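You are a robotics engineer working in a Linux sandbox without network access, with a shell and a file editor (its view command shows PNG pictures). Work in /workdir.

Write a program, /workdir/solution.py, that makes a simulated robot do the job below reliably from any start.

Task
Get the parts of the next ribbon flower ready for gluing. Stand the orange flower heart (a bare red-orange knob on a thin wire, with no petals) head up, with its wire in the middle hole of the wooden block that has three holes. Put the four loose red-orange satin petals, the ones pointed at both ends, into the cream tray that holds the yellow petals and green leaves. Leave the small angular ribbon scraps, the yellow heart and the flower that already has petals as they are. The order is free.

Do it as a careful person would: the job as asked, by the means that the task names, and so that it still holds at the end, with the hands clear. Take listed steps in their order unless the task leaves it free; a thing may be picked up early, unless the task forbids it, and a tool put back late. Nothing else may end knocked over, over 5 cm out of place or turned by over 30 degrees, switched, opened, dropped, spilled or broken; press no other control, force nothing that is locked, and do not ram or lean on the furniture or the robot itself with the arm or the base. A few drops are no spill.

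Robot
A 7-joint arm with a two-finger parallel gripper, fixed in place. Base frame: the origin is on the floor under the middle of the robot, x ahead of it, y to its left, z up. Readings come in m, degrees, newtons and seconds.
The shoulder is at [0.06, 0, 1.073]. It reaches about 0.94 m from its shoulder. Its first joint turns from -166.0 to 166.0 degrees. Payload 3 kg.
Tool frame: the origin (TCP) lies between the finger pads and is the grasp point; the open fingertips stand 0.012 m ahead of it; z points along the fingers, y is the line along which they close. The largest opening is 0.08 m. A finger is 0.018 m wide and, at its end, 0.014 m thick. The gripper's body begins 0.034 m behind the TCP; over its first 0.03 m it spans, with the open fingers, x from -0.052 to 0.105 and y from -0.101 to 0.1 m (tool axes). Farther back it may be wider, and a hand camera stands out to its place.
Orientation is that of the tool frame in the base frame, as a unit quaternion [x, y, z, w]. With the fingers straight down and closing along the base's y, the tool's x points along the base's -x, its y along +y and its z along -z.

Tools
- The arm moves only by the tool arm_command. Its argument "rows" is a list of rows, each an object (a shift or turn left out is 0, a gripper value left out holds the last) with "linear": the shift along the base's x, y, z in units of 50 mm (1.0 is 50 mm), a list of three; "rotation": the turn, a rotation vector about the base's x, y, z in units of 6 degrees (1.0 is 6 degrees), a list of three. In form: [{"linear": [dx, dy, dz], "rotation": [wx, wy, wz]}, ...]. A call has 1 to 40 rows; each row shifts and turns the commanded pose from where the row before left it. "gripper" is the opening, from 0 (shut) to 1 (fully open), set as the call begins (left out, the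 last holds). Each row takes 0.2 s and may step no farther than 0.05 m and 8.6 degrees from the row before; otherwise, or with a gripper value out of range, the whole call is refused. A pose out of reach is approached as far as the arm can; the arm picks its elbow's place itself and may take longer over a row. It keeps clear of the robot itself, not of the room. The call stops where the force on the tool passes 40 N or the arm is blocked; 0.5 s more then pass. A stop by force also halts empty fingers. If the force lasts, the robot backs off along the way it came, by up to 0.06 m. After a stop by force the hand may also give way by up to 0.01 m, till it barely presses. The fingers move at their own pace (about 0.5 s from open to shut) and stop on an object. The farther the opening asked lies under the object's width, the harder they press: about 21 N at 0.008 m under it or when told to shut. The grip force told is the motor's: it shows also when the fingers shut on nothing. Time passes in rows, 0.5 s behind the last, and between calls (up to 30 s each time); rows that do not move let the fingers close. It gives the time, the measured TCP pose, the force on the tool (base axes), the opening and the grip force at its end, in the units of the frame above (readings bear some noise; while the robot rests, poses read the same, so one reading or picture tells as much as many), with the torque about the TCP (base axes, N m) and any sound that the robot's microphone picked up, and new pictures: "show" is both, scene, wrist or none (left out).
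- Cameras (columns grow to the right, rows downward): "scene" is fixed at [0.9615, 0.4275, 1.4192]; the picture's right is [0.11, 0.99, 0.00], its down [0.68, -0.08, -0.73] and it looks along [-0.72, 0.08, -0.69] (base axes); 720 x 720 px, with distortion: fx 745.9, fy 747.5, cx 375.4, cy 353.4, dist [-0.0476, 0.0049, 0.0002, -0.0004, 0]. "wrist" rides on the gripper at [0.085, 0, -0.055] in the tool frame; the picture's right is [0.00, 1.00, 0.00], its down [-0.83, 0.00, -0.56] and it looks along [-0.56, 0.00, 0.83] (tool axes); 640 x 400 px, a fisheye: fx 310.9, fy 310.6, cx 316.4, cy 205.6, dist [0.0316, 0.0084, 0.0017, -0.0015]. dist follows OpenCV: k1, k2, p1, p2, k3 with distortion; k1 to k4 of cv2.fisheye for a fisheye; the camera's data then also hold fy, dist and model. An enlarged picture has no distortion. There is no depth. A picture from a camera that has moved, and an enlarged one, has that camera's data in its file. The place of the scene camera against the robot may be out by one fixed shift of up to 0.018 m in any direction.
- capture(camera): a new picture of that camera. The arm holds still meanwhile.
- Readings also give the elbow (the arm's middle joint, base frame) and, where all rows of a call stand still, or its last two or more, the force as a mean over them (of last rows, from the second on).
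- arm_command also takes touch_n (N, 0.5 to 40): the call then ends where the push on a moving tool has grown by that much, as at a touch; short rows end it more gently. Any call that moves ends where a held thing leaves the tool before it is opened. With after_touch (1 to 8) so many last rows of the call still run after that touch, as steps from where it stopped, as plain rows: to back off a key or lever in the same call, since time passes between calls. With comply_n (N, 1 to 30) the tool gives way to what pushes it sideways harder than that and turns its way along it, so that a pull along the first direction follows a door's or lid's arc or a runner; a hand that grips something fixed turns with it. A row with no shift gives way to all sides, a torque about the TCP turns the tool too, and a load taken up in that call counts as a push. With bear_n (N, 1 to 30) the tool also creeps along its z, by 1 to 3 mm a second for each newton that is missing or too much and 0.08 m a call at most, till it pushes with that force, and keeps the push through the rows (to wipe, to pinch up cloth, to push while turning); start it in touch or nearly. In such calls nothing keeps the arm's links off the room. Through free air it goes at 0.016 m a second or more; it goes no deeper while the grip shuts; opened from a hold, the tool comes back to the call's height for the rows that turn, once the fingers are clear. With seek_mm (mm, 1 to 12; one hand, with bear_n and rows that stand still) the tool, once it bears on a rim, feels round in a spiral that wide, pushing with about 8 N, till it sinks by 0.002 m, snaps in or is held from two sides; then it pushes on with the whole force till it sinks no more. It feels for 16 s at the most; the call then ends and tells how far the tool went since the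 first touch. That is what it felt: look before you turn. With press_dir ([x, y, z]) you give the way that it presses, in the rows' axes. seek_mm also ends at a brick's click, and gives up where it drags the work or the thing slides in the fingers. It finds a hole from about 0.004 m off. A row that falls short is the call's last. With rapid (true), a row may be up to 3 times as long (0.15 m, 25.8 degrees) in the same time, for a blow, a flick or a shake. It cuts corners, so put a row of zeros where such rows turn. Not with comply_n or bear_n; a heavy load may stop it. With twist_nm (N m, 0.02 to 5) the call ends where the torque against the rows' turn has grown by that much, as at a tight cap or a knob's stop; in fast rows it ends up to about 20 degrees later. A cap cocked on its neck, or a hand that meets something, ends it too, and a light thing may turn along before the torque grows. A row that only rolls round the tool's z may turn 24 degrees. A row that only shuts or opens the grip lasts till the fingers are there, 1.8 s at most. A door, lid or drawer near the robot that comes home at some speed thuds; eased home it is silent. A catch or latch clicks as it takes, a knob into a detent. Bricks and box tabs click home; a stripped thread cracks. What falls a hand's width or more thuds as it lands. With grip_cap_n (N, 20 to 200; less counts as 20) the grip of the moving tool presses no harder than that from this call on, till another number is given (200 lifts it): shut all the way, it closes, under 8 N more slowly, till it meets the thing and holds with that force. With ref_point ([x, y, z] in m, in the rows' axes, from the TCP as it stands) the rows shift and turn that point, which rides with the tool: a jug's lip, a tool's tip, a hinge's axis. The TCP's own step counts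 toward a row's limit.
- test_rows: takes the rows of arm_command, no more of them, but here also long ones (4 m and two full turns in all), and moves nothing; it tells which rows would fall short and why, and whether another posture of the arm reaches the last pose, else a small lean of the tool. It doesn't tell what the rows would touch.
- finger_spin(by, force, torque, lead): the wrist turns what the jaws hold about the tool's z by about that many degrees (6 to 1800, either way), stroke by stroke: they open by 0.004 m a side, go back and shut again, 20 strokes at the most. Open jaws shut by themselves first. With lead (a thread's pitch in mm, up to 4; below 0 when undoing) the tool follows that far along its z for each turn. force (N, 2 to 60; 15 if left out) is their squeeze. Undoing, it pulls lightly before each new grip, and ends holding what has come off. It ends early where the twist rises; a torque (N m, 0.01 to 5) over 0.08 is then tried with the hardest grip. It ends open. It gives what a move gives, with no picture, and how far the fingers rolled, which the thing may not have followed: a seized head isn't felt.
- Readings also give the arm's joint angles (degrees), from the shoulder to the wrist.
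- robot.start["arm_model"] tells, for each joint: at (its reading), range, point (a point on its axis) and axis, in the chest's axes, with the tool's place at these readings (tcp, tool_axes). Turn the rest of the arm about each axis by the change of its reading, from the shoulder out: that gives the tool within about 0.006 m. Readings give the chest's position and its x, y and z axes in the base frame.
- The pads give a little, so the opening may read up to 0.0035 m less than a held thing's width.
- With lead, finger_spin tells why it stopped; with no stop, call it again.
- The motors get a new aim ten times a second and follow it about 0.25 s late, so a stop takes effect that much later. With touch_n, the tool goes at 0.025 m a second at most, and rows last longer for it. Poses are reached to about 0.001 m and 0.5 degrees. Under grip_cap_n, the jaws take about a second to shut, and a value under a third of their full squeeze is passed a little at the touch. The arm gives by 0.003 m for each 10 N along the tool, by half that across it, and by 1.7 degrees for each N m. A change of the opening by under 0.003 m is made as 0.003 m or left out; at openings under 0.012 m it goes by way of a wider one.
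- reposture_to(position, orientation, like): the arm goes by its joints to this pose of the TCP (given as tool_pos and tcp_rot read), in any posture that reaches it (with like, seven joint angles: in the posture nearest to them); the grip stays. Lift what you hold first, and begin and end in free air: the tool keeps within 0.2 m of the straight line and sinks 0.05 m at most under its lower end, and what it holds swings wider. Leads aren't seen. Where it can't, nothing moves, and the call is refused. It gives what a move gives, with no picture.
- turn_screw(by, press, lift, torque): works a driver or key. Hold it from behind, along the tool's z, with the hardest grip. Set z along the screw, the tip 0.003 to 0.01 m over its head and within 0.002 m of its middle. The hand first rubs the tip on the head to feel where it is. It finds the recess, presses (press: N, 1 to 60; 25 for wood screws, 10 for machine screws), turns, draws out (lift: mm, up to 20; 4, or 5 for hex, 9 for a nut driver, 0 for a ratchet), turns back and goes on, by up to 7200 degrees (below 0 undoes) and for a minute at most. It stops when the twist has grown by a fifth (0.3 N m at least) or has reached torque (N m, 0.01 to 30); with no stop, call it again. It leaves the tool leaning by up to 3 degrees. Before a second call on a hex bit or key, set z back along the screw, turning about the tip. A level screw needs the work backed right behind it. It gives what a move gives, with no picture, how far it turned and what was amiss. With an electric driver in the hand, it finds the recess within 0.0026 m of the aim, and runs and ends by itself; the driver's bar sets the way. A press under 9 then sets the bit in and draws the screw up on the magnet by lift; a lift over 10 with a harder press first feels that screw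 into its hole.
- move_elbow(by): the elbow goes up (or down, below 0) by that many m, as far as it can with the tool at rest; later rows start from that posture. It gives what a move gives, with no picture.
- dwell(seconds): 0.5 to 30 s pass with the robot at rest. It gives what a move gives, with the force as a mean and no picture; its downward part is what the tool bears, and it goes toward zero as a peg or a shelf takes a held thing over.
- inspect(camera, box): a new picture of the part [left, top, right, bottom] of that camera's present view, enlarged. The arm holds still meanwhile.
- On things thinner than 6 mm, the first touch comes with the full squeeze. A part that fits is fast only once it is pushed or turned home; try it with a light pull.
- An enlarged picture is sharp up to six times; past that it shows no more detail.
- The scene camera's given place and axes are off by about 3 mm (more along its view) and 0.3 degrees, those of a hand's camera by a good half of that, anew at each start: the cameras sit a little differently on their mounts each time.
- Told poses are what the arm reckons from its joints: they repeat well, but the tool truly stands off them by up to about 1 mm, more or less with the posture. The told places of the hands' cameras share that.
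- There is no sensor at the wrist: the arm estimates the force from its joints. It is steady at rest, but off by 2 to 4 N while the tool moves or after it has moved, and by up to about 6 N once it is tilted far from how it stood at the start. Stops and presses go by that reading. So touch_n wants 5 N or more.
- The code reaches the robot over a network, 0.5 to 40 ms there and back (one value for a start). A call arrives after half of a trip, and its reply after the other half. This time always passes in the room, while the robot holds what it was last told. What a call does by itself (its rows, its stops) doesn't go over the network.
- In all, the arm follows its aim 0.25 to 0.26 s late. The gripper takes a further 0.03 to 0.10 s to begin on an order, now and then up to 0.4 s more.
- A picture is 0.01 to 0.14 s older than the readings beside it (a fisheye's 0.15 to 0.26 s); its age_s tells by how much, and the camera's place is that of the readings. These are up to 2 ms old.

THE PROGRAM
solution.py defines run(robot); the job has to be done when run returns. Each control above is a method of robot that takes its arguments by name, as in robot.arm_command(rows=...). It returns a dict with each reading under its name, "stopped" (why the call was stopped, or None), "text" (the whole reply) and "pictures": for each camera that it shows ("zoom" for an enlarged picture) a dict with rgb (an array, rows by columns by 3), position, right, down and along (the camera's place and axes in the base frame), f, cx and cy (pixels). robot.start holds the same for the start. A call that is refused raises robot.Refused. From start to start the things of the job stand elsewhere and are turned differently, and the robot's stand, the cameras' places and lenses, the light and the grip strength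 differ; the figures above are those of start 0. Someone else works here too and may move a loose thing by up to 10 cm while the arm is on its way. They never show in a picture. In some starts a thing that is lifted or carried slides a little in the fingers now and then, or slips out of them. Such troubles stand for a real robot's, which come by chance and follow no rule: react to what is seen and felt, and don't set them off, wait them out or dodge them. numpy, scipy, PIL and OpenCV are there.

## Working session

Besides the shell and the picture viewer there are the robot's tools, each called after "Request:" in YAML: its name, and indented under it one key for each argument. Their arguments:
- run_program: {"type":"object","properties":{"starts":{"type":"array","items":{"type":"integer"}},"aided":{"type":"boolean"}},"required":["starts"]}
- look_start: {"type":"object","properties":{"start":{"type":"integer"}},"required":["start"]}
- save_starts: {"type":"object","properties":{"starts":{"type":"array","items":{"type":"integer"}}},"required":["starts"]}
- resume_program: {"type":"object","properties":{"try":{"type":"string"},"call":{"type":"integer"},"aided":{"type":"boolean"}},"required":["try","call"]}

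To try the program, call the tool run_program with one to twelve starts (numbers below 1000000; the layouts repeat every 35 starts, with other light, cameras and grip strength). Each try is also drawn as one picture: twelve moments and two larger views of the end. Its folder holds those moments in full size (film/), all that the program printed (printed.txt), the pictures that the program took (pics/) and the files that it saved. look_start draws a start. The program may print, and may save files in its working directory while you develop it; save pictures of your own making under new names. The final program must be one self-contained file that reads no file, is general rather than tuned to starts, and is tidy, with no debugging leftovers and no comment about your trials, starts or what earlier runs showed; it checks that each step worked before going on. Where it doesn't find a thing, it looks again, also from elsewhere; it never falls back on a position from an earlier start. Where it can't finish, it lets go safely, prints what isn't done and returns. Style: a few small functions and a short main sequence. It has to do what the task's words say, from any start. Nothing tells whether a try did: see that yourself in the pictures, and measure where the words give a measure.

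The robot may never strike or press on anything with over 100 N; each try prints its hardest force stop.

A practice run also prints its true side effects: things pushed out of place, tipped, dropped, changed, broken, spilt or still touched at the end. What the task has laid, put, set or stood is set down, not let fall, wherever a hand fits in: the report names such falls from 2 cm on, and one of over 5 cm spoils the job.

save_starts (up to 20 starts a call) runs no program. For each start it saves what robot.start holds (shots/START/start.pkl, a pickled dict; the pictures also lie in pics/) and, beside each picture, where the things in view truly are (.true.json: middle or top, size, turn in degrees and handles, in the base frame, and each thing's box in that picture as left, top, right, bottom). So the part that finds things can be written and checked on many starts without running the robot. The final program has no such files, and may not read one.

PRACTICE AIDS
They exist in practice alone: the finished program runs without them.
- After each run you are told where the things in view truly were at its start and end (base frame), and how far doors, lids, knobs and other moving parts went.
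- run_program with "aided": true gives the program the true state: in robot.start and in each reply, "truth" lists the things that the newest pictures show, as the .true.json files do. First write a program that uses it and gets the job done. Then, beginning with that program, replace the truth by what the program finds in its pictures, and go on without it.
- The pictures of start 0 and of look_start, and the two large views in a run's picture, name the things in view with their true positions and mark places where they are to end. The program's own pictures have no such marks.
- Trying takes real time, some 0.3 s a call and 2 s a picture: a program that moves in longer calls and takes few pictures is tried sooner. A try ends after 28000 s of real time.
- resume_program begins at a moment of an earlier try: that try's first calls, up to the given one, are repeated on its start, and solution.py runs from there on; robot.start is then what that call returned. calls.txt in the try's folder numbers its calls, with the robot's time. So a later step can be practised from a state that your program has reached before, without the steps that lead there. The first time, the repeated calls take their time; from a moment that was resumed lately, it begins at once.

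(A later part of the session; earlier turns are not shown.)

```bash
    rot = upright(arm, heading)
    return hole + UP * height - rot @ (arm.held.head + WIRE * arm.held.wire), rot


def choose_heading(arm, hole):
    """The way for the fingers to point so that the scene camera sees the wire from the side."""
    eye = arm.scene["position"] + arm.scene_shift
    out, to_eye = unit(level(hole - arm.joints.points[0])), unit(level(eye - hole))
    sights = np.vstack([np.linspace(p, p + 0.5 * unit(eye - p), 40)
                        for p in (hole, hole + UP * 0.09, hole + UP * (WIRE + 0.03))])
    options = []
    for angle in (*range(-115, -34, 10), *range(35, 116, 10)):
        heading = turned(out, angle)
        postures = [arm.posture(*over_hole(arm, hole, heading, height), carrying=False)
                    for height in (0.04, -HOLE_DEPTH)]
        if all(q is not None for q in postures):
            middles, radii = arm.joints.balls(postures[0], np.empty((0, 4)))
            free = (np.linalg.norm(sights[:, None] - middles, axis=-1) - radii).min()
            aspect = np.degrees(np.arccos(heading @ to_eye))
            options.append((abs(aspect - 60) / 15 + abs(abs(angle) - 65) / 25 + 300 * max(0, 0.012 - free), angle, aspect, free))
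    if not options:
        raise Trouble("the hole cannot be reached")
    log("heading", min(options))  #DEV
    return turned(out, min(options)[1])


def look_at_wire(bench, hole):
    """Measure the held heart, its tip and the middle hole in one enlarged scene picture."""
    arm = bench.arm
    guess = held_heart(arm)
    middle = (hole + guess.head) / 2
    pic = arm.scene_picture(middle, 0.135)
    view = View(pic, on_plane(middle, middle + arm.rot[:, 1], arm.pos, arm.rot[:, 1]), 0.16, 0.0003,
                (arm.rot[:, 0], arm.rot[:, 2]))
    heart = find_heart(view, guess, 45)
    tip = heart and find_tip(view, heart)
    holes = find_holes(View(pic, hole, 0.19, 0.0004))
    log("wire", heart, "tip", tip, "len", tip is not None and np.linalg.norm(tip - heart.head), "hole", holes is not None and holes[1])  #DEV
    if holes is None:
        holes = bench.scene_holes(hole)
    if tip is None or holes is None:
        return None
    bench.note_block(holes)
    return heart, tip - heart.wire * WIRE_RADIUS, holes[1]


def stands_in_hole(bench):
    """Whether the scene camera shows the head over the middle hole and the wire deep in it."""
    arm, hole = bench.arm, at_height(bench.block.centre, BLOCK_TOP)
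    guess = Heart(hole + UP * (WIRE - HOLE_DEPTH), -UP)
    pic = arm.scene_picture(hole + UP * 0.07, 0.12)
    across = unit(np.cross(UP, pic["position"] - hole))
    heart = find_heart(View(pic, hole + UP * 0.07, 0.12, 0.0003, (across, UP)), guess, 12)
    if heart is None:
        return False
    miss = np.linalg.norm(np.cross(hole - heart.head, heart.wire))
    log("standing", heart, "miss %.4f" % miss, "out %.4f" % np.linalg.norm(hole - heart.head))  #DEV
    return miss < 0.004 and np.linalg.norm(hole - heart.head) < WIRE - HOLE_DEPTH / 2


def insert_heart(bench):
    """Turn the held heart upright and feed its wire into the middle hole."""
    arm, hole = bench.arm, at_height(bench.block.centre, BLOCK_TOP)
    heading = choose_heading(arm, hole)
    arm.travel(*over_hole(arm, hole, heading, 0.035))
    felt = None                                 # the tip's height under the TCP, once it has touched wood
    for _ in range(14):
        if not holds_heart(arm):
            raise Trouble("the heart slipped out")
        seen = look_at_wire(bench, hole)
        if seen is None:
            raise Trouble("the wire or the hole is not to be seen")
        heart, tip, hole = seen
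        if felt is not None and abs(arm.pos[2] - felt - tip[2]) < 0.005:
            tip = on_plane(arm.scene["position"] + arm.scene_shift, tip, UP * (arm.pos[2] - felt), UP)
        note_grip(arm, Heart(tip - WIRE * heart.wire, heart.wire))
        miss, plumb = np.linalg.norm(level(tip - hole)), heart.wire[2] < -np.cos(np.radians(1.5))
        log("aim miss", (tip - hole) * 1e3, "tilt", np.degrees(np.arccos(-heart.wire[2])))  #DEV
        if not plumb or miss > 0.003 or abs(tip[2] - hole[2] - HOVER) > 0.004:
            arm.settle(*over_hole(arm, hole, heading, HOVER if miss < 0.03 else 0.035))
            continue
        arm.settle(arm.pos + level(hole - tip), arm.rot)
        start, height = arm.aim[0], (held_heart(arm).head + WIRE * held_heart(arm).wire - hole)[2]
        above = arm.pos[2]
        arm.straight(start - UP * (height + HOLE_DEPTH + 0.003), step=0.0015, touch_n=6)
        depth = above - arm.pos[2] - height
        log("depth %.4f" % depth)  #DEV
        if depth > HOLE_DEPTH - 0.012 and stands_in_hole(bench):
            return
        felt = arm.pos[2] - BLOCK_TOP if depth < 0.005 else felt
        arm.straight(start, step=0.005)
    raise Trouble("the wire does not go into the hole")


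def leave_heart(bench):
    """Open the fingers and back away from the standing heart."""
    arm, hole = bench.arm, at_height(bench.block.centre, BLOCK_TOP)
    release(arm, 0.04)
    arm.straight(arm.aim[0] - 0.06 * unit(level(arm.rot[:, 2])), step=0.01)
    arm.obstacles["heart"] = Box(hole + UP * 0.075, X, (0.03, 0.03, 0.085))


def stand_heart(bench):
    """Stand the heart in the middle hole; gives whether it is seen standing there."""
    for _ in range(7):
        try:
            if take_heart(bench, to_stand=True):
                insert_heart(bench)
                leave_heart(bench)
                if stands_in_hole(bench):
                    return True
                del bench.arm.obstacles["heart"]
        except Trouble as trouble:
            print("heart:", trouble)
            let_go(bench)
    return False


def clear_heart_from_petals(bench):
    """Lay the heart aside if it lies on or by the loose petals."""
    for _ in range(3):
        if bench.heart is None or (len(bench.leads) >= PETALS
                                   and distance_to_heart(np.array(bench.leads), bench.heart).min() > 0.045):
            return
        try:
            take_heart(bench, to_stand=False)
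            bench.survey()
            return
        except Trouble as trouble:
            print("heart:", trouble)
            let_go(bench)


# ---------------------------------------------------------------- the job

def let_go(bench):
    """Set down whatever is held and raise the open hand."""
    arm = bench.arm
    release(arm, 0.025)
    arm.rise()


def run(robot):
    bench = Bench(Arm(robot))
    bench.arm.held = None
    bench.locate_block()
    bench.survey()
    clear_heart_from_petals(bench)
    count = fill_tray(bench)
    standing = stand_heart(bench)
    print("RESULT", count, standing)
E
cat > dev.py <<'E'


_LOG = open("log.txt", "w")
np.set_printoptions(precision=4, suppress=True, linewidth=200)
def log(*a):
    print(*a, file=_LOG, flush=True)
def snap(arm):
    if SNAP: arm.robot.inspect(camera="wrist", box=[216, 200, 416, 400])
SNAP = True
_print = print
def print(*a, **k):
    _print(*a, **k)
    if "file" not in k: _print("PRINT", *a, file=_LOG, flush=True)
E
cat > /workdir/build.sh <<'E'
#!/bin/bash
# build.sh [final] : concatenates src/p*.py into solution.py
cd /workdir
if [ "$1" = final ]; then cat src/p*.py | grep -v '#DEV' > solution.py; else cat src/p*.py src/dev.py $1 > solution.py; fi
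python3 -m py_compile solution.py && rm -rf __pycache__; wc -l solution.py
E
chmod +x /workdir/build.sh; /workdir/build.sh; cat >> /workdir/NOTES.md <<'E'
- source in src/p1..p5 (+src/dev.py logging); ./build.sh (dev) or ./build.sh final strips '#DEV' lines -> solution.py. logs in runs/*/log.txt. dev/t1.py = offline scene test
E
```

```text
1192 solution.py
```

Request:
run_program:
  starts: [0]

```text
start 0: the program ran to its end; ended at 516 s after 343 calls; force stops 0; side effects: none; picture: runs/011_start0/film.png
truly, at the start (base frame, m): flower heart middle [0.56, 0.479, 0.775], turned 77.0 degrees; ribbon petal middle [0.513, 0.619, 0.761], its own corners [[0.525, 0.623, 0.76], [0.508, 0.627, 0.761], [0.503, 0.616, 0.761], [0.522, 0.611, 0.761]], 100% lying open; petal tray top [0.411, 0.513, 0.764], turned 56.0 degrees; ribbon petal middle [0.489, 0.686, 0.762], its own corners [[0.478, 0.682, 0.762], [0.485, 0.678, 0.762], [0.508, 0.677, 0.76], [0.478, 0.699, 0.76]], 100% lying open; ribbon petal middle [0.47, 0.626, 0.762], its own corners [[0.461, 0.634, 0.761], [0.468, 0.617, 0.762], [0.478, 0.623, 0.761], [0.472, 0.637, 0.761]], 100% lying open; ribbon petal middle [0.516, 0.653, 0.761], its own corners [[0.524, 0.658, 0.762], [0.51, 0.664, 0.761], [0.504, 0.649, 0.76], [0.517, 0.643, 0.76]], 100% lying open; flower stand middle [0.219, 0.474, 0.785], turned 45.0 degrees; ribbon petal middle [0.348, 0.517, 0.766], its own corners [[0.354, 0.507, 0.765], [0.356, 0.528, 0.765], [0.344, 0.529, 0.765], [0.34, 0.505, 0.764]], 100% lying open; ribbon petal middle [0.392, 0.5, 0.766], its own corners [[0.389, 0.514, 0.765], [0.382, 0.491, 0.765], [0.394, 0.486, 0.765], [0.401, 0.506, 0.765]], 100% lying open
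truly, at the end (base frame, m): flower heart middle [0.215, 0.471, 0.864], turned 63.0 degrees; centre flower stand hole top [0.219, 0.474, 0.772], turned 45.0 degrees; ribbon petal middle [0.403, 0.477, 0.766], its own corners [[0.409, 0.488, 0.765], [0.394, 0.479, 0.765], [0.397, 0.468, 0.765], [0.415, 0.478, 0.765]], 100% lying open; petal tray top [0.411, 0.513, 0.764], turned 56.0 degrees; ribbon petal middle [0.367, 0.532, 0.766], its own corners [[0.357, 0.54, 0.765], [0.366, 0.523, 0.765], [0.375, 0.529, 0.765], [0.368, 0.542, 0.765]], 100% lying open; ribbon petal middle [0.425, 0.511, 0.768], its own corners [[0.433, 0.515, 0.766], [0.419, 0.52, 0.765], [0.413, 0.508, 0.767], [0.426, 0.503, 0.764]], 99% lying open; flower stand middle [0.219, 0.474, 0.785], turned 45.0 degrees; ribbon petal middle [0.348, 0.517, 0.766], its own corners [[0.354, 0.507, 0.765], [0.356, 0.528, 0.765], [0.344, 0.529, 0.765], [0.34, 0.505, 0.764]], 100% lying open; ribbon petal middle [0.392, 0.5, 0.766], its own corners [[0.389, 0.514, 0.765], [0.382, 0.491, 0.765], [0.394, 0.486, 0.765], [0.401, 0.506, 0.765]], 100% lying open; ribbon petal middle [0.386, 0.561, 0.766], its own corners [[0.389, 0.572, 0.766], [0.371, 0.561, 0.765], [0.378, 0.55, 0.765], [0.399, 0.561, 0.764]], 100% lying open; petal tray middle [0.411, 0.513, 0.768], turned 56.0 degrees; ribbon leaf middle [0.432, 0.456, 0.766], its own corners [[0.448, 0.452, 0.764], [0.426, 0.471, 0.765], [0.417, 0.46, 0.767], [0.438, 0.441, 0.765]], 100% lying open; ribbon petal middle [0.416, 0.543, 0.766], its own corners [[0.419, 0.532, 0.766], [0.427, 0.551, 0.766], [0.415, 0.557, 0.764], [0.405, 0.535, 0.764]], 100% lying open; ribbon leaf middle [0.451, 0.485, 0.766], its own corners [[0.468, 0.483, 0.765], [0.443, 0.5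, 0.765], [0.435, 0.487, 0.765], [0.459, 0.471, 0.765]], 100% lying open; flower heart middle [0.189, 0.752, 0.766], turned 45.0 degrees; ribbon leaf middle [0.471, 0.514, 0.766], its own corners [[0.487, 0.514, 0.765], [0.461, 0.528, 0.765], [0.455, 0.515, 0.765], [0.481, 0.501, 0.765]], 100% lying open
truly, parts that move: lamp head turns from 0 (shut) to 55 (open) degrees: 0 at the start, 0 to 0 on the way, 0 at the end
petals: the petal was not caught
petals: the petal was not caught
petals: no loose petal is to be seen
petals: no loose petal is to be seen
petals: no loose petal is to be seen
petals: no loose petal is to be seen
petals: no loose petal is to be seen
petals: no loose petal is to be seen
petals: no loose petal is to be seen
petals: no loose petal is to be seen
petals: no loose petal is to be seen
RESULT 3 True
```

```bash
cd /workdir; d=runs/011_start0; grep -v '^travel' $d/log.txt | cut -c1-230 | awk '!s[$0]++' | head -90; ls $d/pics/*.png | wc -l
```

```text
wrist shift [0.0962 2.4884]
hole [0.2185 0.4732 0.81  ] scene shift [-1.7876 12.3671  2.7815]
survey tray [0.4081 0.5102 0.768 ] heart Heart(head=array([0.635 , 0.4491, 0.77  ]), wire=array([-0.9304,  0.3666,  0.    ])) leads [[0.4712 0.6274 0.762 ]
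 [0.5164 0.6194 0.762 ]
 [0.5167 0.6541 0.762 ]
 [0.4901 0.6877 0.762 ]]
tray (array([0.4107, 0.5111, 0.768 ]), array([ 0.829 , -0.5592,  0.    ]))
in tray 0
pinch [0.4684 0.6267 0.762 ] cost 0.1 twist 0 lean 0 open 0.0196
pinch [0.4686 0.6265 0.762 ] cost 0.0 twist 0 lean 0 open 0.0193
down [ 0.2576 -0.2256 -0.2   ] 0.0198
held 0.7094017
spot [0.3665 0.5313 0.7835] cost 0.00
held 0.7777778
tray unmoved 3257 1.0
laid [-0.0735  0.055  -0.2   ]
tray (array([0.4113, 0.5103, 0.768 ]), array([ 0.829 , -0.5592,  0.    ]))
in tray 1
pinch [0.5137 0.6544 0.762 ] cost 0.1 twist 0 lean 0 open 0.0249
down [-0.2874  0.0634  0.7   ] 0.0246
held 0.71794873
spot [0.4224 0.5124 0.7835] cost 0.00
held 0.7008547
tray unmoved 2843 1.0
laid [ 0.5086 -0.3346  0.9   ]
tray (array([0.4101, 0.5108, 0.768 ]), array([ 0.829 , -0.5592,  0.    ]))
in tray 2
pinch [0.5143 0.6256 0.762 ] cost 0.0 twist 0 lean 0 open 0.0213
pinch [0.5144 0.6256 0.762 ] cost 0.0 twist 0 lean 0 open 0.0213
down [ 0.1926 -0.224   0.1   ] 0.0216
held 0.7948718
spot [0.4022 0.4776 0.7835] cost 0.00
held 0.75213677
tray unmoved 2205 1.0
laid [0.2463 0.5207 0.    ]
tray (array([0.4106, 0.5107, 0.768 ]), array([ 0.829 , -0.5592,  0.    ]))
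in tray 3
pinch [0.4867 0.6874 0.762 ] cost 1.5 twist 30 lean 8 open 0.0258
pinch [0.487  0.6875 0.762 ] cost 1.5 twist 30 lean 8 open 0.0266
down [0.1798 0.1202 2.3888] 0.0258
held 0.0
PRINT petals: the petal was not caught
tray (array([0.411 , 0.5108, 0.768 ]), array([ 0.829 , -0.5592,  0.    ]))
pinch [0.481  0.6862 0.762 ] cost 0.5 twist 0 lean 8 open 0.0188
pinch [0.4807 0.6858 0.762 ] cost 0.5 twist 0 lean 8 open 0.0190
down [0.0226 0.2672 2.4888] 0.0183
held 0.094017096
tray (array([0.4106, 0.5109, 0.768 ]), array([ 0.829 , -0.5592,  0.    ]))
survey tray [0.4082 0.5127 0.768 ] heart Heart(head=array([0.635, 0.449, 0.77 ]), wire=array([-0.9304,  0.3666,  0.    ])) leads []
PRINT petals: no loose petal is to be seen
tray (array([0.4107, 0.5112, 0.768 ]), array([ 0.829 , -0.5592,  0.    ]))
survey tray [0.4076 0.5108 0.768 ] heart Heart(head=array([0.635, 0.449, 0.77 ]), wire=array([-0.9304,  0.3667,  0.    ])) leads []
tray (array([0.4105, 0.511 , 0.768 ]), array([ 0.829 , -0.5592,  0.    ]))
survey tray [0.4082 0.5102 0.768 ] heart Heart(head=array([0.635 , 0.4491, 0.77  ]), wire=array([-0.9304,  0.3665,  0.    ])) leads []
tray (array([0.4107, 0.5103, 0.768 ]), array([ 0.829 , -0.5592,  0.    ]))
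survey tray [0.4088 0.5102 0.768 ] heart Heart(head=array([0.635 , 0.4491, 0.77  ]), wire=array([-0.9304,  0.3664,  0.    ])) leads []
tray (array([0.4112, 0.5117, 0.768 ]), array([ 0.829 , -0.5592,  0.    ]))
survey tray [0.4082 0.5114 0.768 ] heart Heart(head=array([0.635, 0.449, 0.77 ]), wire=array([-0.9303,  0.3669,  0.    ])) leads []
tray (array([0.4112, 0.5112, 0.768 ]), array([ 0.829 , -0.5592,  0.    ]))
survey tray [0.4088 0.5108 0.768 ] heart Heart(head=array([0.635 , 0.4491, 0.77  ]), wire=array([-0.9304,  0.3666,  0.    ])) leads []
tray (array([0.4108, 0.5111, 0.768 ]), array([ 0.829 , -0.5592,  0.    ]))
survey tray [0.4094 0.5108 0.768 ] heart Heart(head=array([0.635, 0.449, 0.77 ]), wire=array([-0.9303,  0.3668,  0.    ])) leads []
off [ 0.0076  0.005  -0.0058] 0.16452027764782287 [ 75.  12.  -5. 117.   1.  51.  -1.]
survey tray [0.4075 0.5096 0.768 ] heart Heart(head=array([0.635 , 0.4491, 0.77  ]), wire=array([-0.9304,  0.3665,  0.    ])) leads []
survey tray [0.4075 0.5108 0.768 ] heart Heart(head=array([0.635 , 0.4491, 0.77  ]), wire=array([-0.9304,  0.3665,  0.    ])) leads []
tray (array([0.4105, 0.5107, 0.768 ]), array([ 0.829 , -0.5592,  0.    ]))
heart Heart(head=array([0.6364, 0.4485, 0.7712]), wire=array([-0.9256,  0.3761,  0.0421])) gap [ 0.1924 -0.0782 -0.0088] angle 20.990160095879194
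grasp [0.6049 0.4613 0.7786] cost 0.51 serves True dist 0.034773296781440116 lean 0.0
hover offset 0.0013 shown 0.75
opening 0.0012
heading (np.float64(2.59633876631281), -35, np.float64(39.054918505307846), np.float64(0.043313995372239775))
wire Heart(head=array([0.2154, 0.4723, 1.0125]), wire=array([-0.0093, -0.0007, -1.    ])) tip [0.2138 0.4721 0.8405] len 0.17200000000000085 hole [0.2186 0.4733 0.81  ]
aim miss [-4.8185 -1.1641 31.7427] tilt 0.5364379949611688
wire Heart(head=array([0.2184, 0.4732, 0.9898]), wire=array([ 0.0001,  0.0042, -1.    ])) tip [0.2184 0.4739 0.818 ] len 0.1718000000000008 hole [0.2186 0.4733 0.81  ]
aim miss [-0.1747  0.6409  9.2141] tilt 0.24139076149629154
stopped stopped in row 32: the force on the tool changed by as much as was asked; the commanded pose now lies on the row's line, as far along as the tool got [3.4, -3.1, 1.0]
depth 0.0365
standing Heart(head=array([0.2185, 0.4718, 0.9438]), wire=array([ 0.0001,  0.0016, -1.    ])) miss 0.0012 out 0.1338
standing Heart(head=array([0.2183, 0.4683, 0.9492]), wire=array([ 0.001 ,  0.0229, -0.9997])) miss 0.0017 out 0.1393
PRINT RESULT 3 True
170
```

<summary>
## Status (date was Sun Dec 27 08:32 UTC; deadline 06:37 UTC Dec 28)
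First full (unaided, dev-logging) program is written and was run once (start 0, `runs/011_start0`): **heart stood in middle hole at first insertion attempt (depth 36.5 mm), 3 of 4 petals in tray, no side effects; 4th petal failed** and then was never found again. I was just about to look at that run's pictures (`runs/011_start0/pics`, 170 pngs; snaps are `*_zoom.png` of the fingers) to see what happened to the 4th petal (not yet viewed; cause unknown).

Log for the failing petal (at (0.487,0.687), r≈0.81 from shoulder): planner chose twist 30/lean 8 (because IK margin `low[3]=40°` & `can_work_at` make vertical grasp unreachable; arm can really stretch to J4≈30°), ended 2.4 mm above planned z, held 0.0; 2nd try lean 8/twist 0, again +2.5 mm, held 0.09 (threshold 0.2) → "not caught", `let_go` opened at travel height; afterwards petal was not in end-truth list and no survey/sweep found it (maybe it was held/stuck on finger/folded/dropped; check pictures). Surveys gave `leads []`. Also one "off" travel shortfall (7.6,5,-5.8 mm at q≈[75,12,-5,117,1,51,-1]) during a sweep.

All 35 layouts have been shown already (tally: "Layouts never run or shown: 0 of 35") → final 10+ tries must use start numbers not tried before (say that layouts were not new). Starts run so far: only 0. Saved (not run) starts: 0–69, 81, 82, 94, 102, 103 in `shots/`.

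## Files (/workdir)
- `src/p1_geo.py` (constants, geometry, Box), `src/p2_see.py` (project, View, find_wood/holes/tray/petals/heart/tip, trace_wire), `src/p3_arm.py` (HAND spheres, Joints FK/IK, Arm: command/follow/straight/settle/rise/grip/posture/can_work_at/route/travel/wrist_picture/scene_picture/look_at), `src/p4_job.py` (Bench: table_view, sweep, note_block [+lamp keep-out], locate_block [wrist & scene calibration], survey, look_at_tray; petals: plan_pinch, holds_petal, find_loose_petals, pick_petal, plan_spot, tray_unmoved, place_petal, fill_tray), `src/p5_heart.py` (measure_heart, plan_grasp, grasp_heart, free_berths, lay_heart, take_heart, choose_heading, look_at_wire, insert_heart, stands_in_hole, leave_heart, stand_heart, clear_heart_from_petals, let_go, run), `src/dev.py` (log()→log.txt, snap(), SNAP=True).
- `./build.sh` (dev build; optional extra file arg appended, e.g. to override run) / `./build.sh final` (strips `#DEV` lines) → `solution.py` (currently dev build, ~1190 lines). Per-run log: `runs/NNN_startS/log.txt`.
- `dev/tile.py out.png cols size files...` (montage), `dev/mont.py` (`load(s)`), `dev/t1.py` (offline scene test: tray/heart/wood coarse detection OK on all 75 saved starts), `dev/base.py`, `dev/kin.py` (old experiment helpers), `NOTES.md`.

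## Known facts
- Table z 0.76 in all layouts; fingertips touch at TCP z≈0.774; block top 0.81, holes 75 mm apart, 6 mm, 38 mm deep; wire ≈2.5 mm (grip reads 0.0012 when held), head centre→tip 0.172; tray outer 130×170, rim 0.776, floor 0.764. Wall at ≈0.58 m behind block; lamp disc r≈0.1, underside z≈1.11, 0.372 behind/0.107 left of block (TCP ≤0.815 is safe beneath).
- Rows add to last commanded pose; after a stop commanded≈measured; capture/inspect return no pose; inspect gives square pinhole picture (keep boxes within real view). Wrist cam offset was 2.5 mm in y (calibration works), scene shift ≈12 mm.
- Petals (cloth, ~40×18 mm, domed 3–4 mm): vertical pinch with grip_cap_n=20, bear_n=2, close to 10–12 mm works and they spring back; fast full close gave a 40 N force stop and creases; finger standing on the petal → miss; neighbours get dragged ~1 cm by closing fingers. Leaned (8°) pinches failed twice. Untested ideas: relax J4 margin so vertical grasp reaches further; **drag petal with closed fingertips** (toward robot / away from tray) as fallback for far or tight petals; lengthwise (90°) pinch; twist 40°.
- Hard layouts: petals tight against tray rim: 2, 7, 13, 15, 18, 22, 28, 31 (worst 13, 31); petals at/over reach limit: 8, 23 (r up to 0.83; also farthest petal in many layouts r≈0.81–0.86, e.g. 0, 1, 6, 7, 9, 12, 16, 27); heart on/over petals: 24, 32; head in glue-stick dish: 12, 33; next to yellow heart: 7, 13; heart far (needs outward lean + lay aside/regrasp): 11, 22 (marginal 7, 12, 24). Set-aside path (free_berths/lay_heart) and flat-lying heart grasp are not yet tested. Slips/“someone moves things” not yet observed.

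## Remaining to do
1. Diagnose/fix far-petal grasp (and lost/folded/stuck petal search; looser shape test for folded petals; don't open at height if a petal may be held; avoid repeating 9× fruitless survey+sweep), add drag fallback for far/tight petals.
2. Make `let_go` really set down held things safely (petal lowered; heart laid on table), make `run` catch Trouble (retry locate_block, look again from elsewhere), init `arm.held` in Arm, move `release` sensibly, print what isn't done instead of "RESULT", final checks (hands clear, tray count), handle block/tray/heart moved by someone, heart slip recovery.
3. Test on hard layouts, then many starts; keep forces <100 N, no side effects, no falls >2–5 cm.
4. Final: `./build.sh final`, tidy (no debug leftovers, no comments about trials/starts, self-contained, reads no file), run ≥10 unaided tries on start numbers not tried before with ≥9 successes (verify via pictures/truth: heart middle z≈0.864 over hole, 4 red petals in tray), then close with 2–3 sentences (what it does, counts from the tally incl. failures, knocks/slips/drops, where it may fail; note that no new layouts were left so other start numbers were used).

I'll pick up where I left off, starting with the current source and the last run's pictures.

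```bash
cd /workdir; cat build.sh; cat src/p1_geo.py src/dev.py; cat src/p2_see.py
```

```text
#!/bin/bash
# build.sh [final] : concatenates src/p*.py into solution.py
cd /workdir
if [ "$1" = final ]; then cat src/p*.py | grep -v '#DEV' > solution.py; else cat src/p*.py src/dev.py $1 > solution.py; fi
python3 -m py_compile solution.py && rm -rf __pycache__; wc -l solution.py
"""Get the parts of a ribbon flower ready: four petals into the tray, the heart into the block.

Pictures are resampled on planes, so all finding is done in metres. The scene camera says
roughly where things are, the wrist camera measures them just before each grasp, and the
scene camera's enlarged picture guides the wire into the hole.
"""
import itertools
from collections import namedtuple

import cv2
import numpy as np
from scipy import ndimage
from scipy.spatial.transform import Rotation

TABLE = 0.76
BLOCK_TOP = TABLE + 0.05
TRAY_FLOOR = TABLE + 0.004
CLUTTER_TOP = TABLE + 0.033             # no loose thing but the block is higher
TRAVEL = TABLE + 0.053                  # TCP height at which things are carried
BLOCK_HALF = (0.11, 0.04, 0.025)
TRAY_HALF = (0.085, 0.065, 0.008)
TRAY_WALL = 0.008
HOLE_PITCH, HOLE_DEPTH = 0.075, 0.038
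WIRE = 0.172                            # from the middle of the heart's head to the wire's tip
WIRE_RADIUS, HEAD_RADIUS = 0.0012, 0.012
PETALS = 4
FINGERTIP, FINGER_WIDTH, FINGER_THICK = 0.014, 0.018, 0.014
X, Y, UP = np.eye(3)

Petal = namedtuple("Petal", "centre axis points")
Heart = namedtuple("Heart", "head wire")        # wire: unit vector from head to tip


class Trouble(Exception):
    """A step did not work out; the caller looks again and retries."""


# ---------------------------------------------------------------- geometry

def unit(v):
    return v / np.linalg.norm(v)


def level(v):
    """The horizontal part of a vector."""
    return v * (1, 1, 0)


def at_height(point, z):
    return np.array([point[0], point[1], z])


def turned(v, degrees, axis=UP):
    return Rotation.from_rotvec(axis * np.radians(degrees)).as_matrix() @ v


def frame(z, x):
    """The orientation with this z axis whose x axis is nearest to x."""
    z = unit(z)
    x = unit(x - z * (x @ z))
    return np.column_stack([x, np.cross(z, x), z])


def hand_down(x, lean=0):
    """Fingers down with the camera on side x; a positive lean points them away from that side."""
    return turned(frame(-UP, x), lean, np.cross(UP, unit(level(x))))


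def degrees_between(rot, other):
    return np.degrees(Rotation.from_matrix(rot @ other.T).magnitude())


def on_plane(eye, point, origin, normal):
    """Where the line of sight from eye through point meets a plane."""
    return eye + (point - eye) * ((origin - eye) @ normal) / ((point - eye) @ normal)


def grid(*axes):
    """All combinations of the values, one to a row."""
    return np.stack(np.meshgrid(*axes, indexing="ij"), -1).reshape(-1, len(axes))


def wire_points(heart, count=18):
    return heart.head + np.linspace(0, WIRE, count)[:, None] * heart.wire


def distance_to_heart(points, heart):
    return np.linalg.norm(level(points[..., None, :] - wire_points(heart)), axis=-1).min(-1)


class Box:
    """An upright box; its first axis is given, its second lies to the left of that."""

    def __init__(self, centre, axis, half):
        self.centre, self.half = np.array(centre), np.array(half)
        self.axes = frame(UP, axis).T

    def gap(self, points, dims=3):
        """Distance from the box, negative inside; with dims=2 as seen from above."""
        over = (np.abs((points - self.centre) @ self.axes.T) - self.half)[..., :dims]
        return np.linalg.norm(np.maximum(over, 0), axis=-1) + np.minimum(over.max(-1), 0)




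_LOG = open("log.txt", "w")
np.set_printoptions(precision=4, suppress=True, linewidth=200)
def log(*a):
    print(*a, file=_LOG, flush=True)
def snap(arm):
    if SNAP: arm.robot.inspect(camera="wrist", box=[216, 200, 416, 400])
SNAP = True
_print = print
def print(*a, **k):
    _print(*a, **k)
    if "file" not in k: _print("PRINT", *a, file=_LOG, flush=True)
# ---------------------------------------------------------------- finding things in pictures

def project(pic, points):
    """Pixels of base-frame points."""
    local = (points - pic["position"]) @ np.array([pic["right"], pic["down"], pic["along"]]).T
    x, y, z = np.moveaxis(local, -1, 0)
    k = pic.get("dist", np.zeros(5))
    if pic.get("model") == "fisheye":
        r = np.hypot(x, y) + 1e-9
        angle = np.arctan2(r, z)
        scale = angle * np.polyval([*k[3::-1], 1], angle ** 2) / r
        u, v = x * scale, y * scale
    else:
        x, y = x / np.maximum(z, 1e-3), y / np.maximum(z, 1e-3)
        r2 = x * x + y * y
        scale = np.polyval([k[4], k[1], k[0], 1], np.minimum(r2, 1.5))
        u = x * scale + 2 * k[2] * x * y + k[3] * (r2 + 2 * x * x)
        v = y * scale + 2 * k[3] * x * y + k[2] * (r2 + 2 * y * y)
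    return np.stack([pic["cx"] + pic["f"] * u, pic["cy"] + pic.get("fy", pic["f"]) * v], -1)


class View:
    """A picture resampled on a square of a plane (level unless axes are given), with colour masks."""

    def __init__(self, pic, centre, half, step, axes=(X, Y)):
        self.eye, self.step, self.axes = pic["position"], step, np.array(axes)
        self.normal = np.cross(*self.axes)
        self.corner = centre - half * self.axes.sum(0)
        cells = np.arange(int(2 * half / step))
        self.points = self.corner + step * np.dstack(np.meshgrid(cells, cells)) @ self.axes
        pixels = project(pic, self.points).astype(np.float32)
        size = np.array(pic["rgb"].shape[1::-1])
        self.seen = ((pixels > 1) & (pixels < size - 2)).all(-1)
        rgb = cv2.remap(np.ascontiguousarray(pic["rgb"]), pixels[..., 0], pixels[..., 1],
                        cv2.INTER_LINEAR, borderMode=cv2.BORDER_REPLICATE).astype(np.float32) + 6
        self.bright = rgb.max(-1)
        self.warm = np.log(rgb[..., 0] / rgb[..., 1])
        self.gold = np.log(rgb[..., 1] / rgb[..., 2])
        self.red = self.seen & (self.warm > 0.7)
        self.green = self.seen & (self.warm < -0.35) & (self.gold > 0.1)
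        self.yellow = self.seen & (self.gold > 0.75) & (np.abs(self.warm - 0.15) < 0.35)

    def at(self, image, points, outside=0, order=0):
        """The values of one of the view's images at base-frame points."""
        cells = np.moveaxis((points - self.corner) @ self.axes[::-1].T / self.step, -1, 0)
        return ndimage.map_coordinates(image.astype(np.float32), cells, order=order, cval=outside)

    def disc(self, width):
        size = max(3, int(width / self.step) // 2 * 2 + 1)
        return cv2.getStructuringElement(cv2.MORPH_ELLIPSE, (size, size))

    def opened(self, mask, width):
        return cv2.morphologyEx(mask.astype(np.uint8), cv2.MORPH_OPEN, self.disc(width)) > 0

    def darkness(self, width):
        """How much darker than their surroundings marks narrower than width are, from 0 to 1."""
        smooth = cv2.GaussianBlur(self.bright, (0, 0), 0.7)
        return self.seen * (1 - smooth / cv2.morphologyEx(smooth, cv2.MORPH_CLOSE, self.disc(width)))

    def off_grey(self):
        """The two colour measures without the light's cast."""
        grey = self.seen & (np.abs(self.warm) < 0.3) & (np.abs(self.gold) < 0.3)
        if not grey.any():
            return self.warm, self.gold
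        return self.warm - np.median(self.warm[grey]), self.gold - np.median(self.gold[grey])

    def things(self):
        """Whatever is too coloured or too dark to be bare table."""
        warm, gold = self.off_grey()
        dark = self.bright < 0.5 * np.median(self.bright[self.seen])
        return self.seen & self.opened((np.hypot(warm, gold) > 0.3) | dark, 0.002)

    def room(self, mask):
        """An image of the distance from the mask."""
        return cv2.distanceTransform((~mask).astype(np.uint8), cv2.DIST_L2, 5).clip(0, 1e4) * self.step

    def blobs(self, mask, least, most):
        """The points of each connected patch whose area lies between least and most mm^2."""
        count, labels, stats, _ = cv2.connectedComponentsWithStats(mask.astype(np.uint8))
        areas = stats[:, cv2.CC_STAT_AREA] * (self.step * 1e3) ** 2
        return [self.points[labels == i] for i in range(1, count) if least < areas[i] < most]


def find_wood(view):
    """Middles of the wood-coloured patches that could be the block, the likeliest first."""
    warm, gold = view.off_grey()
    wood = view.opened(view.seen & (np.abs(warm - 0.22) < 0.14) & (np.abs(gold - 0.45) < 0.25), 0.015)
    patches = view.blobs(wood, 6e3, 6e4)
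    return [p.mean(0) for p in sorted(patches, key=lambda p: abs(len(p) * view.step ** 2 - 0.027))]


def find_holes(view):
    """The block's three holes in their order, or None."""
    dark = view.opened(view.darkness(0.012) > 0.33, 0.003)
    wood = cv2.medianBlur(np.uint8(view.gold > 0.17), int(0.008 / view.step) * 2 + 1)
    spots = [p.mean(0) for p in view.blobs(dark, 7, 70) if np.ptp(p, axis=0).max() < 0.013]
    spots = [p for p in spots if view.at(wood, p[None])[0]]
    best, least = None, 0.005
    for first, last in itertools.combinations(spots, 2):
        spread = abs(np.linalg.norm(first - last) / 2 - HOLE_PITCH)
        if spread < least:
            for middle in spots:
                misfit = spread + np.linalg.norm(middle - (first + last) / 2)
                if misfit < least:
                    best, least = np.array([first, middle, last]), misfit
    return best


def find_tray(view):
    """The cream rectangle round the yellow petals and green leaves, or None."""
    kinds = [[p.mean(0) for p in view.blobs(mask, 120, 1800)] for mask in (view.green, view.yellow)]
    marks = np.array(kinds[0] + kinds[1]).reshape(-1, 3)
    near = np.linalg.norm(marks[:, None] - marks, axis=-1) < 0.11
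    votes = near[:, :len(kinds[0])].sum(1) * near[:, len(kinds[0]):].sum(1)
    if not votes.any():
        return None
    warm, gold = view.off_grey()
    cream = np.where(view.seen & (np.abs(warm) < 0.12) & (np.abs(gold) < 0.27), gold, np.nan)
    side = np.linspace(-0.8, 0.8, 9)
    outline = np.vstack([grid(side, [-1, 1]), grid([-1, 1], side)])
    inner, outer = (np.vstack([outline * TRAY_HALF[:2] + sign * depth * np.trunc(outline)
                               for depth in (0.002, 0.005, 0.009)]) for sign in (-1, 1))
    centre, angle = marks[near[votes.argmax()]].mean(0), 0
    for reach, swing, turns in ((0.04, 90, 37), (0.005, 5, 11)):
        centres = centre + grid(*[np.linspace(-reach, reach, 17)] * 2, [0])
        fits = []
        for a in angle + np.linspace(-swing, swing, turns):
            axes = np.array([turned(X, a), turned(Y, a)])
            inside, outside = (view.at(cream, centres[:, None] + p @ axes, np.nan) for p in (inner, outer))
            edge = np.nan_to_num(np.clip(inside - outside, -0.1, 0.1)).mean(1)
            fits.append((edge.max(), a, edge.argmax()))
        contrast, angle, index = max(fits)
        centre = centres[index]
    if contrast < 0.025:
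        return None
    return Box(at_height(centre, TABLE + TRAY_HALF[2]), turned(X, angle), TRAY_HALF)


def outline_measures(points, step):
    """Middle, long axis, length, width and likeness to itself when turned half round, of a patch."""
    centre = points.mean(0)
    axis = np.linalg.svd(points - centre, full_matrices=False)[2][0]
    local = (points - centre) @ np.array([axis, np.cross(UP, axis)]).T
    hull = cv2.convexHull(np.float32(local * 1e3))
    shared = cv2.intersectConvexConvex(hull, -hull)[0]
    length, width = np.ptp(local, axis=0) + step
    return centre, axis, length, width, shared / max(cv2.contourArea(hull), 1)


def find_petals(view):
    """The red patches that are long, and pointed alike at both ends."""
    petals = []
    for points in view.blobs(ndimage.binary_fill_holes(view.red), 200, 800):
        centre, axis, length, width, likeness = outline_measures(points, view.step)
        if 0.032 < length < 0.054 and width < 0.6 * length and likeness > 0.8:
            petals.append(Petal(centre, axis, points))
    return petals


def trace_wire(view, dark, head, wire):
    """Fit the line of a wire to the dark ridge next to a first guess."""
    along = np.arange(0.018, 0.15, 0.002)
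    for reach in (0.004, 0.0025):
        side = np.cross(view.normal, wire)
        offsets = np.linspace(-reach, reach, 21)
        ridge = view.at(dark, head + along[:, None, None] * wire + offsets[:, None] * side, order=1)
        weights = np.maximum(ridge - 0.6 * ridge.max(1, keepdims=True), 0) + 1e-9
        line = np.column_stack([along, weights @ offsets / weights.sum(1)])[ridge.max(1) > 0.25]
        if len(line) < 8:
            break
        dx, dy, x, y = cv2.fitLine(np.float32(line * 5e3), cv2.DIST_WELSCH, 1, 0.01, 1e-4).ravel()
        head, wire = head + side * (y - x * dy / dx) / 5e3, unit(wire + side * dy / dx)
    return head, wire


def find_heart(view, guess=None, swing=25):
    """The bare red knob with a straight dark wire, or None; a guess narrows the search."""
    dark = view.darkness(0.007)
    evidence = np.where(view.seen, np.minimum(dark / 0.35, 1) * (dark > 0.12), np.nan)
    evidence[view.yellow | view.red] = -1.5
    along, offsets = np.arange(0.022, 0.15, 0.003), np.arange(-0.014, 0.0141, 0.001)
    if guess is None:
        wires = np.array([turned(view.axes[0], a, view.normal) for a in np.arange(0, 360, 0.75)])
    else:
        ahead = unit(guess.wire - view.normal * (guess.wire @ view.normal))
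        wires = np.array([turned(ahead, a, view.normal) for a in np.arange(-swing, swing, 0.5)])
    sides = np.cross(view.normal, wires)
    rays = (offsets[:, None, None, None] * sides[:, None] + along[:, None] * wires[:, None])
    best, top = None, 0.42
    for points in view.blobs(view.opened(view.red, 0.009), 220, 1700):
        middle = points.mean(0)
        if guess is not None and np.linalg.norm(middle - guess.head) > 0.07:
            continue
        halves = np.array_split(view.at(evidence, middle + rays, np.nan), 2, axis=-1)
        near, far = (np.nansum(h, -1).clip(0) / np.isfinite(h).sum(-1).clip(8) for h in halves)
        score = np.sqrt(near * far) - max(0, len(points) * view.step ** 2 - 9e-4) * 300
        if score.max() > top:
            top = score.max()
            i, j = np.unravel_index(score.argmax(), score.shape)
            best = points, middle + offsets[i] * sides[j], wires[j]
    if best is None:
        return None
    head, wire = trace_wire(view, dark, *best[1:])
    knob = best[0] - head
    knob = knob[np.abs(knob @ np.cross(view.normal, wire)) < HEAD_RADIUS]
    return Heart(head + wire * np.mean(knob @ wire), wire) if len(knob) else None


def find_tip(view, heart):
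    """Where the dark line of the wire ends, or None."""
    along = np.arange(WIRE - 0.03, WIRE + 0.02, 0.0002)
    points = heart.head + along[:, None] * heart.wire
    dark = view.at(view.darkness(0.005), points, order=1)
    shade = np.median(dark[:50])
    gone = np.convolve(dark < 0.5 * shade, np.ones(8), "valid") == 8
    return points[gone.argmax()] if shade > 0.2 and gone.any() else None
```

```bash
cd /workdir; cat src/p3_arm.py
```

```text
# ---------------------------------------------------------------- the arm

# Balls (x, y, z, radius in the tool frame) that cover the hand with its camera and wrist.
HAND = np.array([(0, y, -0.063, 0.031) for y in np.linspace(-0.075, 0.075, 7)]
                + [(0.085, 0, -0.058, 0.025), (0.05, 0, -0.09, 0.02), (-0.034, 0, -0.06, 0.025),
                   (0, 0, -0.135, 0.07), (0, 0, -0.19, 0.05), (0, 0, -0.243, 0.048)])
FINGERS = np.array([(0, y, 0, FINGERTIP) for y in (-0.016, 0, 0.016)])


class Joints:
    """Forward and inverse kinematics from the arm model that the robot gives."""

    def __init__(self, start):
        model, chest = start["arm_model"], np.array(start["chest position"])
        self.zero = np.radians(model["at"])
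        self.low, self.high = np.radians(np.array(model["range"]) + (7, -7)).T
        self.low[3] = np.radians(40)            # short of a stretched elbow
        self.points, self.tcp = model["point"] + chest, model["tcp"] + chest
        self.axes = np.array([unit(np.array(axis)) for axis in model["axis"]])
        self.rot = Rotation.from_matrix(np.transpose(model["tool_axes"])).as_matrix()

    def forward(self, q):
        """The TCP, the tool's orientation, and each joint's point and axis."""
        turns = Rotation.from_rotvec(self.axes * (q - self.zero)[:, None]).as_matrix()
        rot, shift, points, axes = np.eye(3), np.zeros(3), [], []
        for point, axis, turn in zip(self.points, self.axes, turns):
            points.append(rot @ point + shift)
            axes.append(rot @ axis)
            rot = rot @ turn
            shift = points[-1] - rot @ point
        return rot @ self.tcp + shift, rot @ self.rot, np.array(points), np.array(axes)

    def inverse(self, pos, rot, q):
        """Joint angles near q, with the elbow up, that reach the pose; or None."""
        for count in range(40):
            now, now_rot, points, axes = self.forward(q)
            error = np.r_[pos - now, 0.3 * cv2.Rodrigues(rot @ now_rot.T)[0].ravel()]
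            size = np.linalg.norm(error)
            if size < 5e-4:
                return q
            jacobian = np.vstack([np.cross(axes, now - points).T, 0.3 * axes.T])
            inverse = jacobian.T @ np.linalg.inv(jacobian @ jacobian.T + 1e-4 * np.eye(6))
            change = inverse @ error * min(1, 0.1 / size)
            if count < 15:
                change -= (np.eye(7) - inverse @ jacobian)[:, 2] * 0.5 * q[2]
            q = np.clip(q + change * min(1, 0.4 / np.abs(change).max()), self.low, self.high)
        return None

    def seed(self, pos, rot):
        """Rough joint angles for a pose, from which inverse finds the usual posture."""
        out = unit(level(pos - self.points[0]))
        left = np.cross(UP, out)
        bearing = np.arctan2(out[1], out[0])
        if rot[2, 2] > -0.6:
            return np.array([bearing, 0.4, 0, 2.3, np.copysign(1.6, rot[:, 2] @ left), 1.5, 0])
        roll = np.arctan2(rot[:, 0] @ left, -rot[:, 0] @ out)
        middle = (self.low[6] + self.high[6]) / 2
        return np.array([bearing, 0.5, 0, 1.7, 0, 1, (roll - middle + np.pi) % (2 * np.pi) + middle - np.pi])

    def balls(self, q, extra):
        """Middles and radii of balls that cover forearm and hand, and of extra ones in the tool frame."""
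        pos, rot, points, axes = self.forward(q)
        tool = np.vstack([HAND, extra])
        forearm = np.vstack([np.linspace(points[3], points[5], 7),
                             points[5] + 0.06 * axes[5], points[5] - 0.06 * axes[5]])
        return np.vstack([forearm, pos + tool[:, :3] @ rot.T]), np.r_[[0.062] * len(forearm), tool[:, 3]]


class Arm:
    """Collision-checked moves, the gripper and the cameras."""

    def __init__(self, robot):
        self.robot, self.joints = robot, Joints(robot.start)
        self.read(robot.start)
        self.aim = self.home = self.pos, self.rot
        self.obstacles = {"clutter": Box(UP * (CLUTTER_TOP - 1), X, (3, 3, 1))}
        self.load = np.empty((0, 4))            # balls that cover what is held
        self.scene = robot.start["pictures"]["scene"]
        self.scene_shift, self.wrist_shift = np.zeros(3), np.zeros(3)

    def read(self, reply):
        self.pos = np.array(reply["tool_pos"])
        self.rot = Rotation.from_quat(reply["tcp_rot"]).as_matrix()
        self.q = np.radians(reply["joint angles"])
        self.opening = reply["grip_width"]

    def command(self, rows, **options):
        """Run rows, with a slow and light grip; False if they were stopped."""
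        for first in range(0, len(rows), 40):
            reply = self.robot.arm_command(rows=rows[first:first + 40], grip_cap_n=20, **options)
            self.read(reply)
            if reply["stopped"] or "bear_n" in options:
                self.aim = self.pos, self.rot
            if reply["stopped"]:
                log("stopped", reply["stopped"], reply["ft_force"])  #DEV
                return False
        return True

    def follow(self, poses, **options):
        rows = []
        for pos, rot in poses:
            turn = Rotation.from_matrix(rot @ self.aim[1].T).as_rotvec(degrees=True)
            rows.append({"linear": list((pos - self.aim[0]) / 0.05), "rotation": list(turn / 6)})
            self.aim = pos, rot
        return self.command(rows + [{}], **options)

    def straight(self, pos, rot=None, step=0.02, **options):
        """Move in a straight line, step metres to a row; False if stopped."""
        start, start_rot = self.aim
        turn = Rotation.from_matrix((start_rot if rot is None else rot) @ start_rot.T).as_rotvec()
        count = int(max(np.linalg.norm(pos - start) / step, np.linalg.norm(turn) / 0.08)) + 1
        return self.follow([(start + (pos - start) * t, Rotation.from_rotvec(turn * t).as_matrix() @ start_rot)
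                            for t in np.arange(1, count + 1) / count], **options)

    def settle(self, pos, rot):
        """Go to a nearby pose and take out what the tool is measured to be off."""
        for _ in range(3):
            if np.linalg.norm(pos - self.pos) > 0.0005 or degrees_between(rot, self.rot) > 0.4:
                self.aim = self.pos, self.rot
                self.straight(pos, rot)

    def rise(self, z=TRAVEL):
        if self.aim[0][2] < z - 0.003:
            self.straight(at_height(self.aim[0], z), step=0.012)

    def grip(self, opening):
        return self.command([{}] * 2, gripper=opening / 0.08)

    def clear(self, q, carrying=True):
        """Whether a posture is clear of the obstacles; fingers and load count only when carrying."""
        extra = np.vstack([FINGERS, self.load]) if carrying else np.empty((0, 4))
        middles, radii = self.joints.balls(q, extra)
        return all((box.gap(middles) > radii).all() for box in self.obstacles.values())

    def posture(self, pos, rot, carrying=True):
        """Joint angles that reach a pose clear of the obstacles, or None."""
        q = self.joints.inverse(pos, rot, self.joints.seed(pos, rot))
        return q if q is not None and abs(q[2]) < 0.35 and self.clear(q, carrying) else None

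    def can_work_at(self, pos, rot):
        """Whether a low pose can be reached straight down from the travel height."""
        return (self.posture(pos, rot, carrying=False) is not None
                and self.posture(at_height(pos, max(TRAVEL, pos[2] + 0.03)), rot) is not None)

    def route(self, corners, rot, goal):
        """Poses along a path of four corners, turning on its middle leg; None if it is not clear."""
        poses, q = [], self.q
        for leg, (start, end) in enumerate(zip(corners, corners[1:])):
            swing = np.abs(goal - self.q).max() if leg == 1 else 0
            count = int(max(np.linalg.norm(end - start) / 0.025, swing / 0.07) + 0.99)
            for t in np.arange(1, count + 1) / count:
                between = self.q + (goal - self.q) * np.clip(leg - 1 + t, 0, 1)
                poses.append((start + (end - start) * t, self.joints.forward(between)[1]))
                q = self.joints.inverse(*poses[-1], between)
                leaving = np.linalg.norm(poses[-1][0] - corners[0]) < 0.03 and end[2] > start[2]
                if q is None or not (leaving or self.clear(q)):
                    return None
        return poses + [(corners[-1], rot)]

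    def travel(self, pos, rot):
        """Go to a pose in free air by the lowest clear route."""
        goal, start = self.posture(pos, rot), self.aim[0]
        if goal is None:
            raise Trouble("a pose is out of reach")
        for height, (first, last) in itertools.product((0, 0.08, 0.14, 0.2, 0.26, 0.32),
                                                       ((0, 1), (0.45, 1), (0, 0.55), (0.3, 0.7))):
            vias = [start + (pos - start) * share for share in (first, last)]
            poses = self.route([start, *(at_height(p, max(p[2], TABLE + height)) for p in vias), pos], rot, goal)
            if poses is not None:
                break
        else:
            raise Trouble("there is no clear route")
        log("travel", pos, "h", height, first, last, "q", np.degrees(goal).round())  #DEV
        if not self.follow(poses) or np.linalg.norm(pos - self.pos) > 0.01 or degrees_between(rot, self.rot) > 4:
            log("off", self.pos - pos, degrees_between(rot, self.rot), np.degrees(self.q).round())  #DEV
            self.aim = self.pos, self.rot
            raise Trouble("a move fell short")

    def wrist_picture(self):
        pic = self.robot.capture(camera="wrist")["pictures"]["wrist"]
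        return {**pic, "position": pic["position"] + self.rot @ self.wrist_shift}

    def scene_picture(self, centre=None, half=None):
        """The scene camera's whole view, or its part within half metres of centre enlarged."""
        if centre is None:
            pic = self.robot.capture(camera="scene")["pictures"]["scene"]
        else:
            size = np.array(self.scene["rgb"].shape[1::-1])
            reach = min(half * self.scene["f"] / np.linalg.norm(centre - self.scene["position"]), size.min() / 2)
            middle = np.clip(project(self.scene, centre - self.scene_shift), reach, size - reach)
            box = [int(edge) for edge in np.r_[middle - reach, middle + reach]]
            pic = self.robot.inspect(camera="scene", box=box)["pictures"]["zoom"]
        return {**pic, "position": pic["position"] + self.scene_shift}

    def look_at(self, point, height, sides=None):
        """A wrist picture with point ahead of the fingers, from height above it."""
        if sides is None:
            inward = unit(level(self.joints.points[0] - point))
            sides = [turned(inward, a) for a in (0, 35, -35, 70, -70)]
        for lean, side in itertools.product((0, 15, 30, 45), sides):
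            rot = hand_down(side, lean)
            sight = rot @ (-0.45, 0, 1)
            pos = point + sight * height / sight[2] - rot @ (0.085, 0, -0.055)
            pos[2] = max(pos[2], TRAVEL)
            if self.posture(pos, rot) is not None:
                self.travel(pos, rot)
                return self.wrist_picture()
        raise Trouble("a place cannot be looked at")
```

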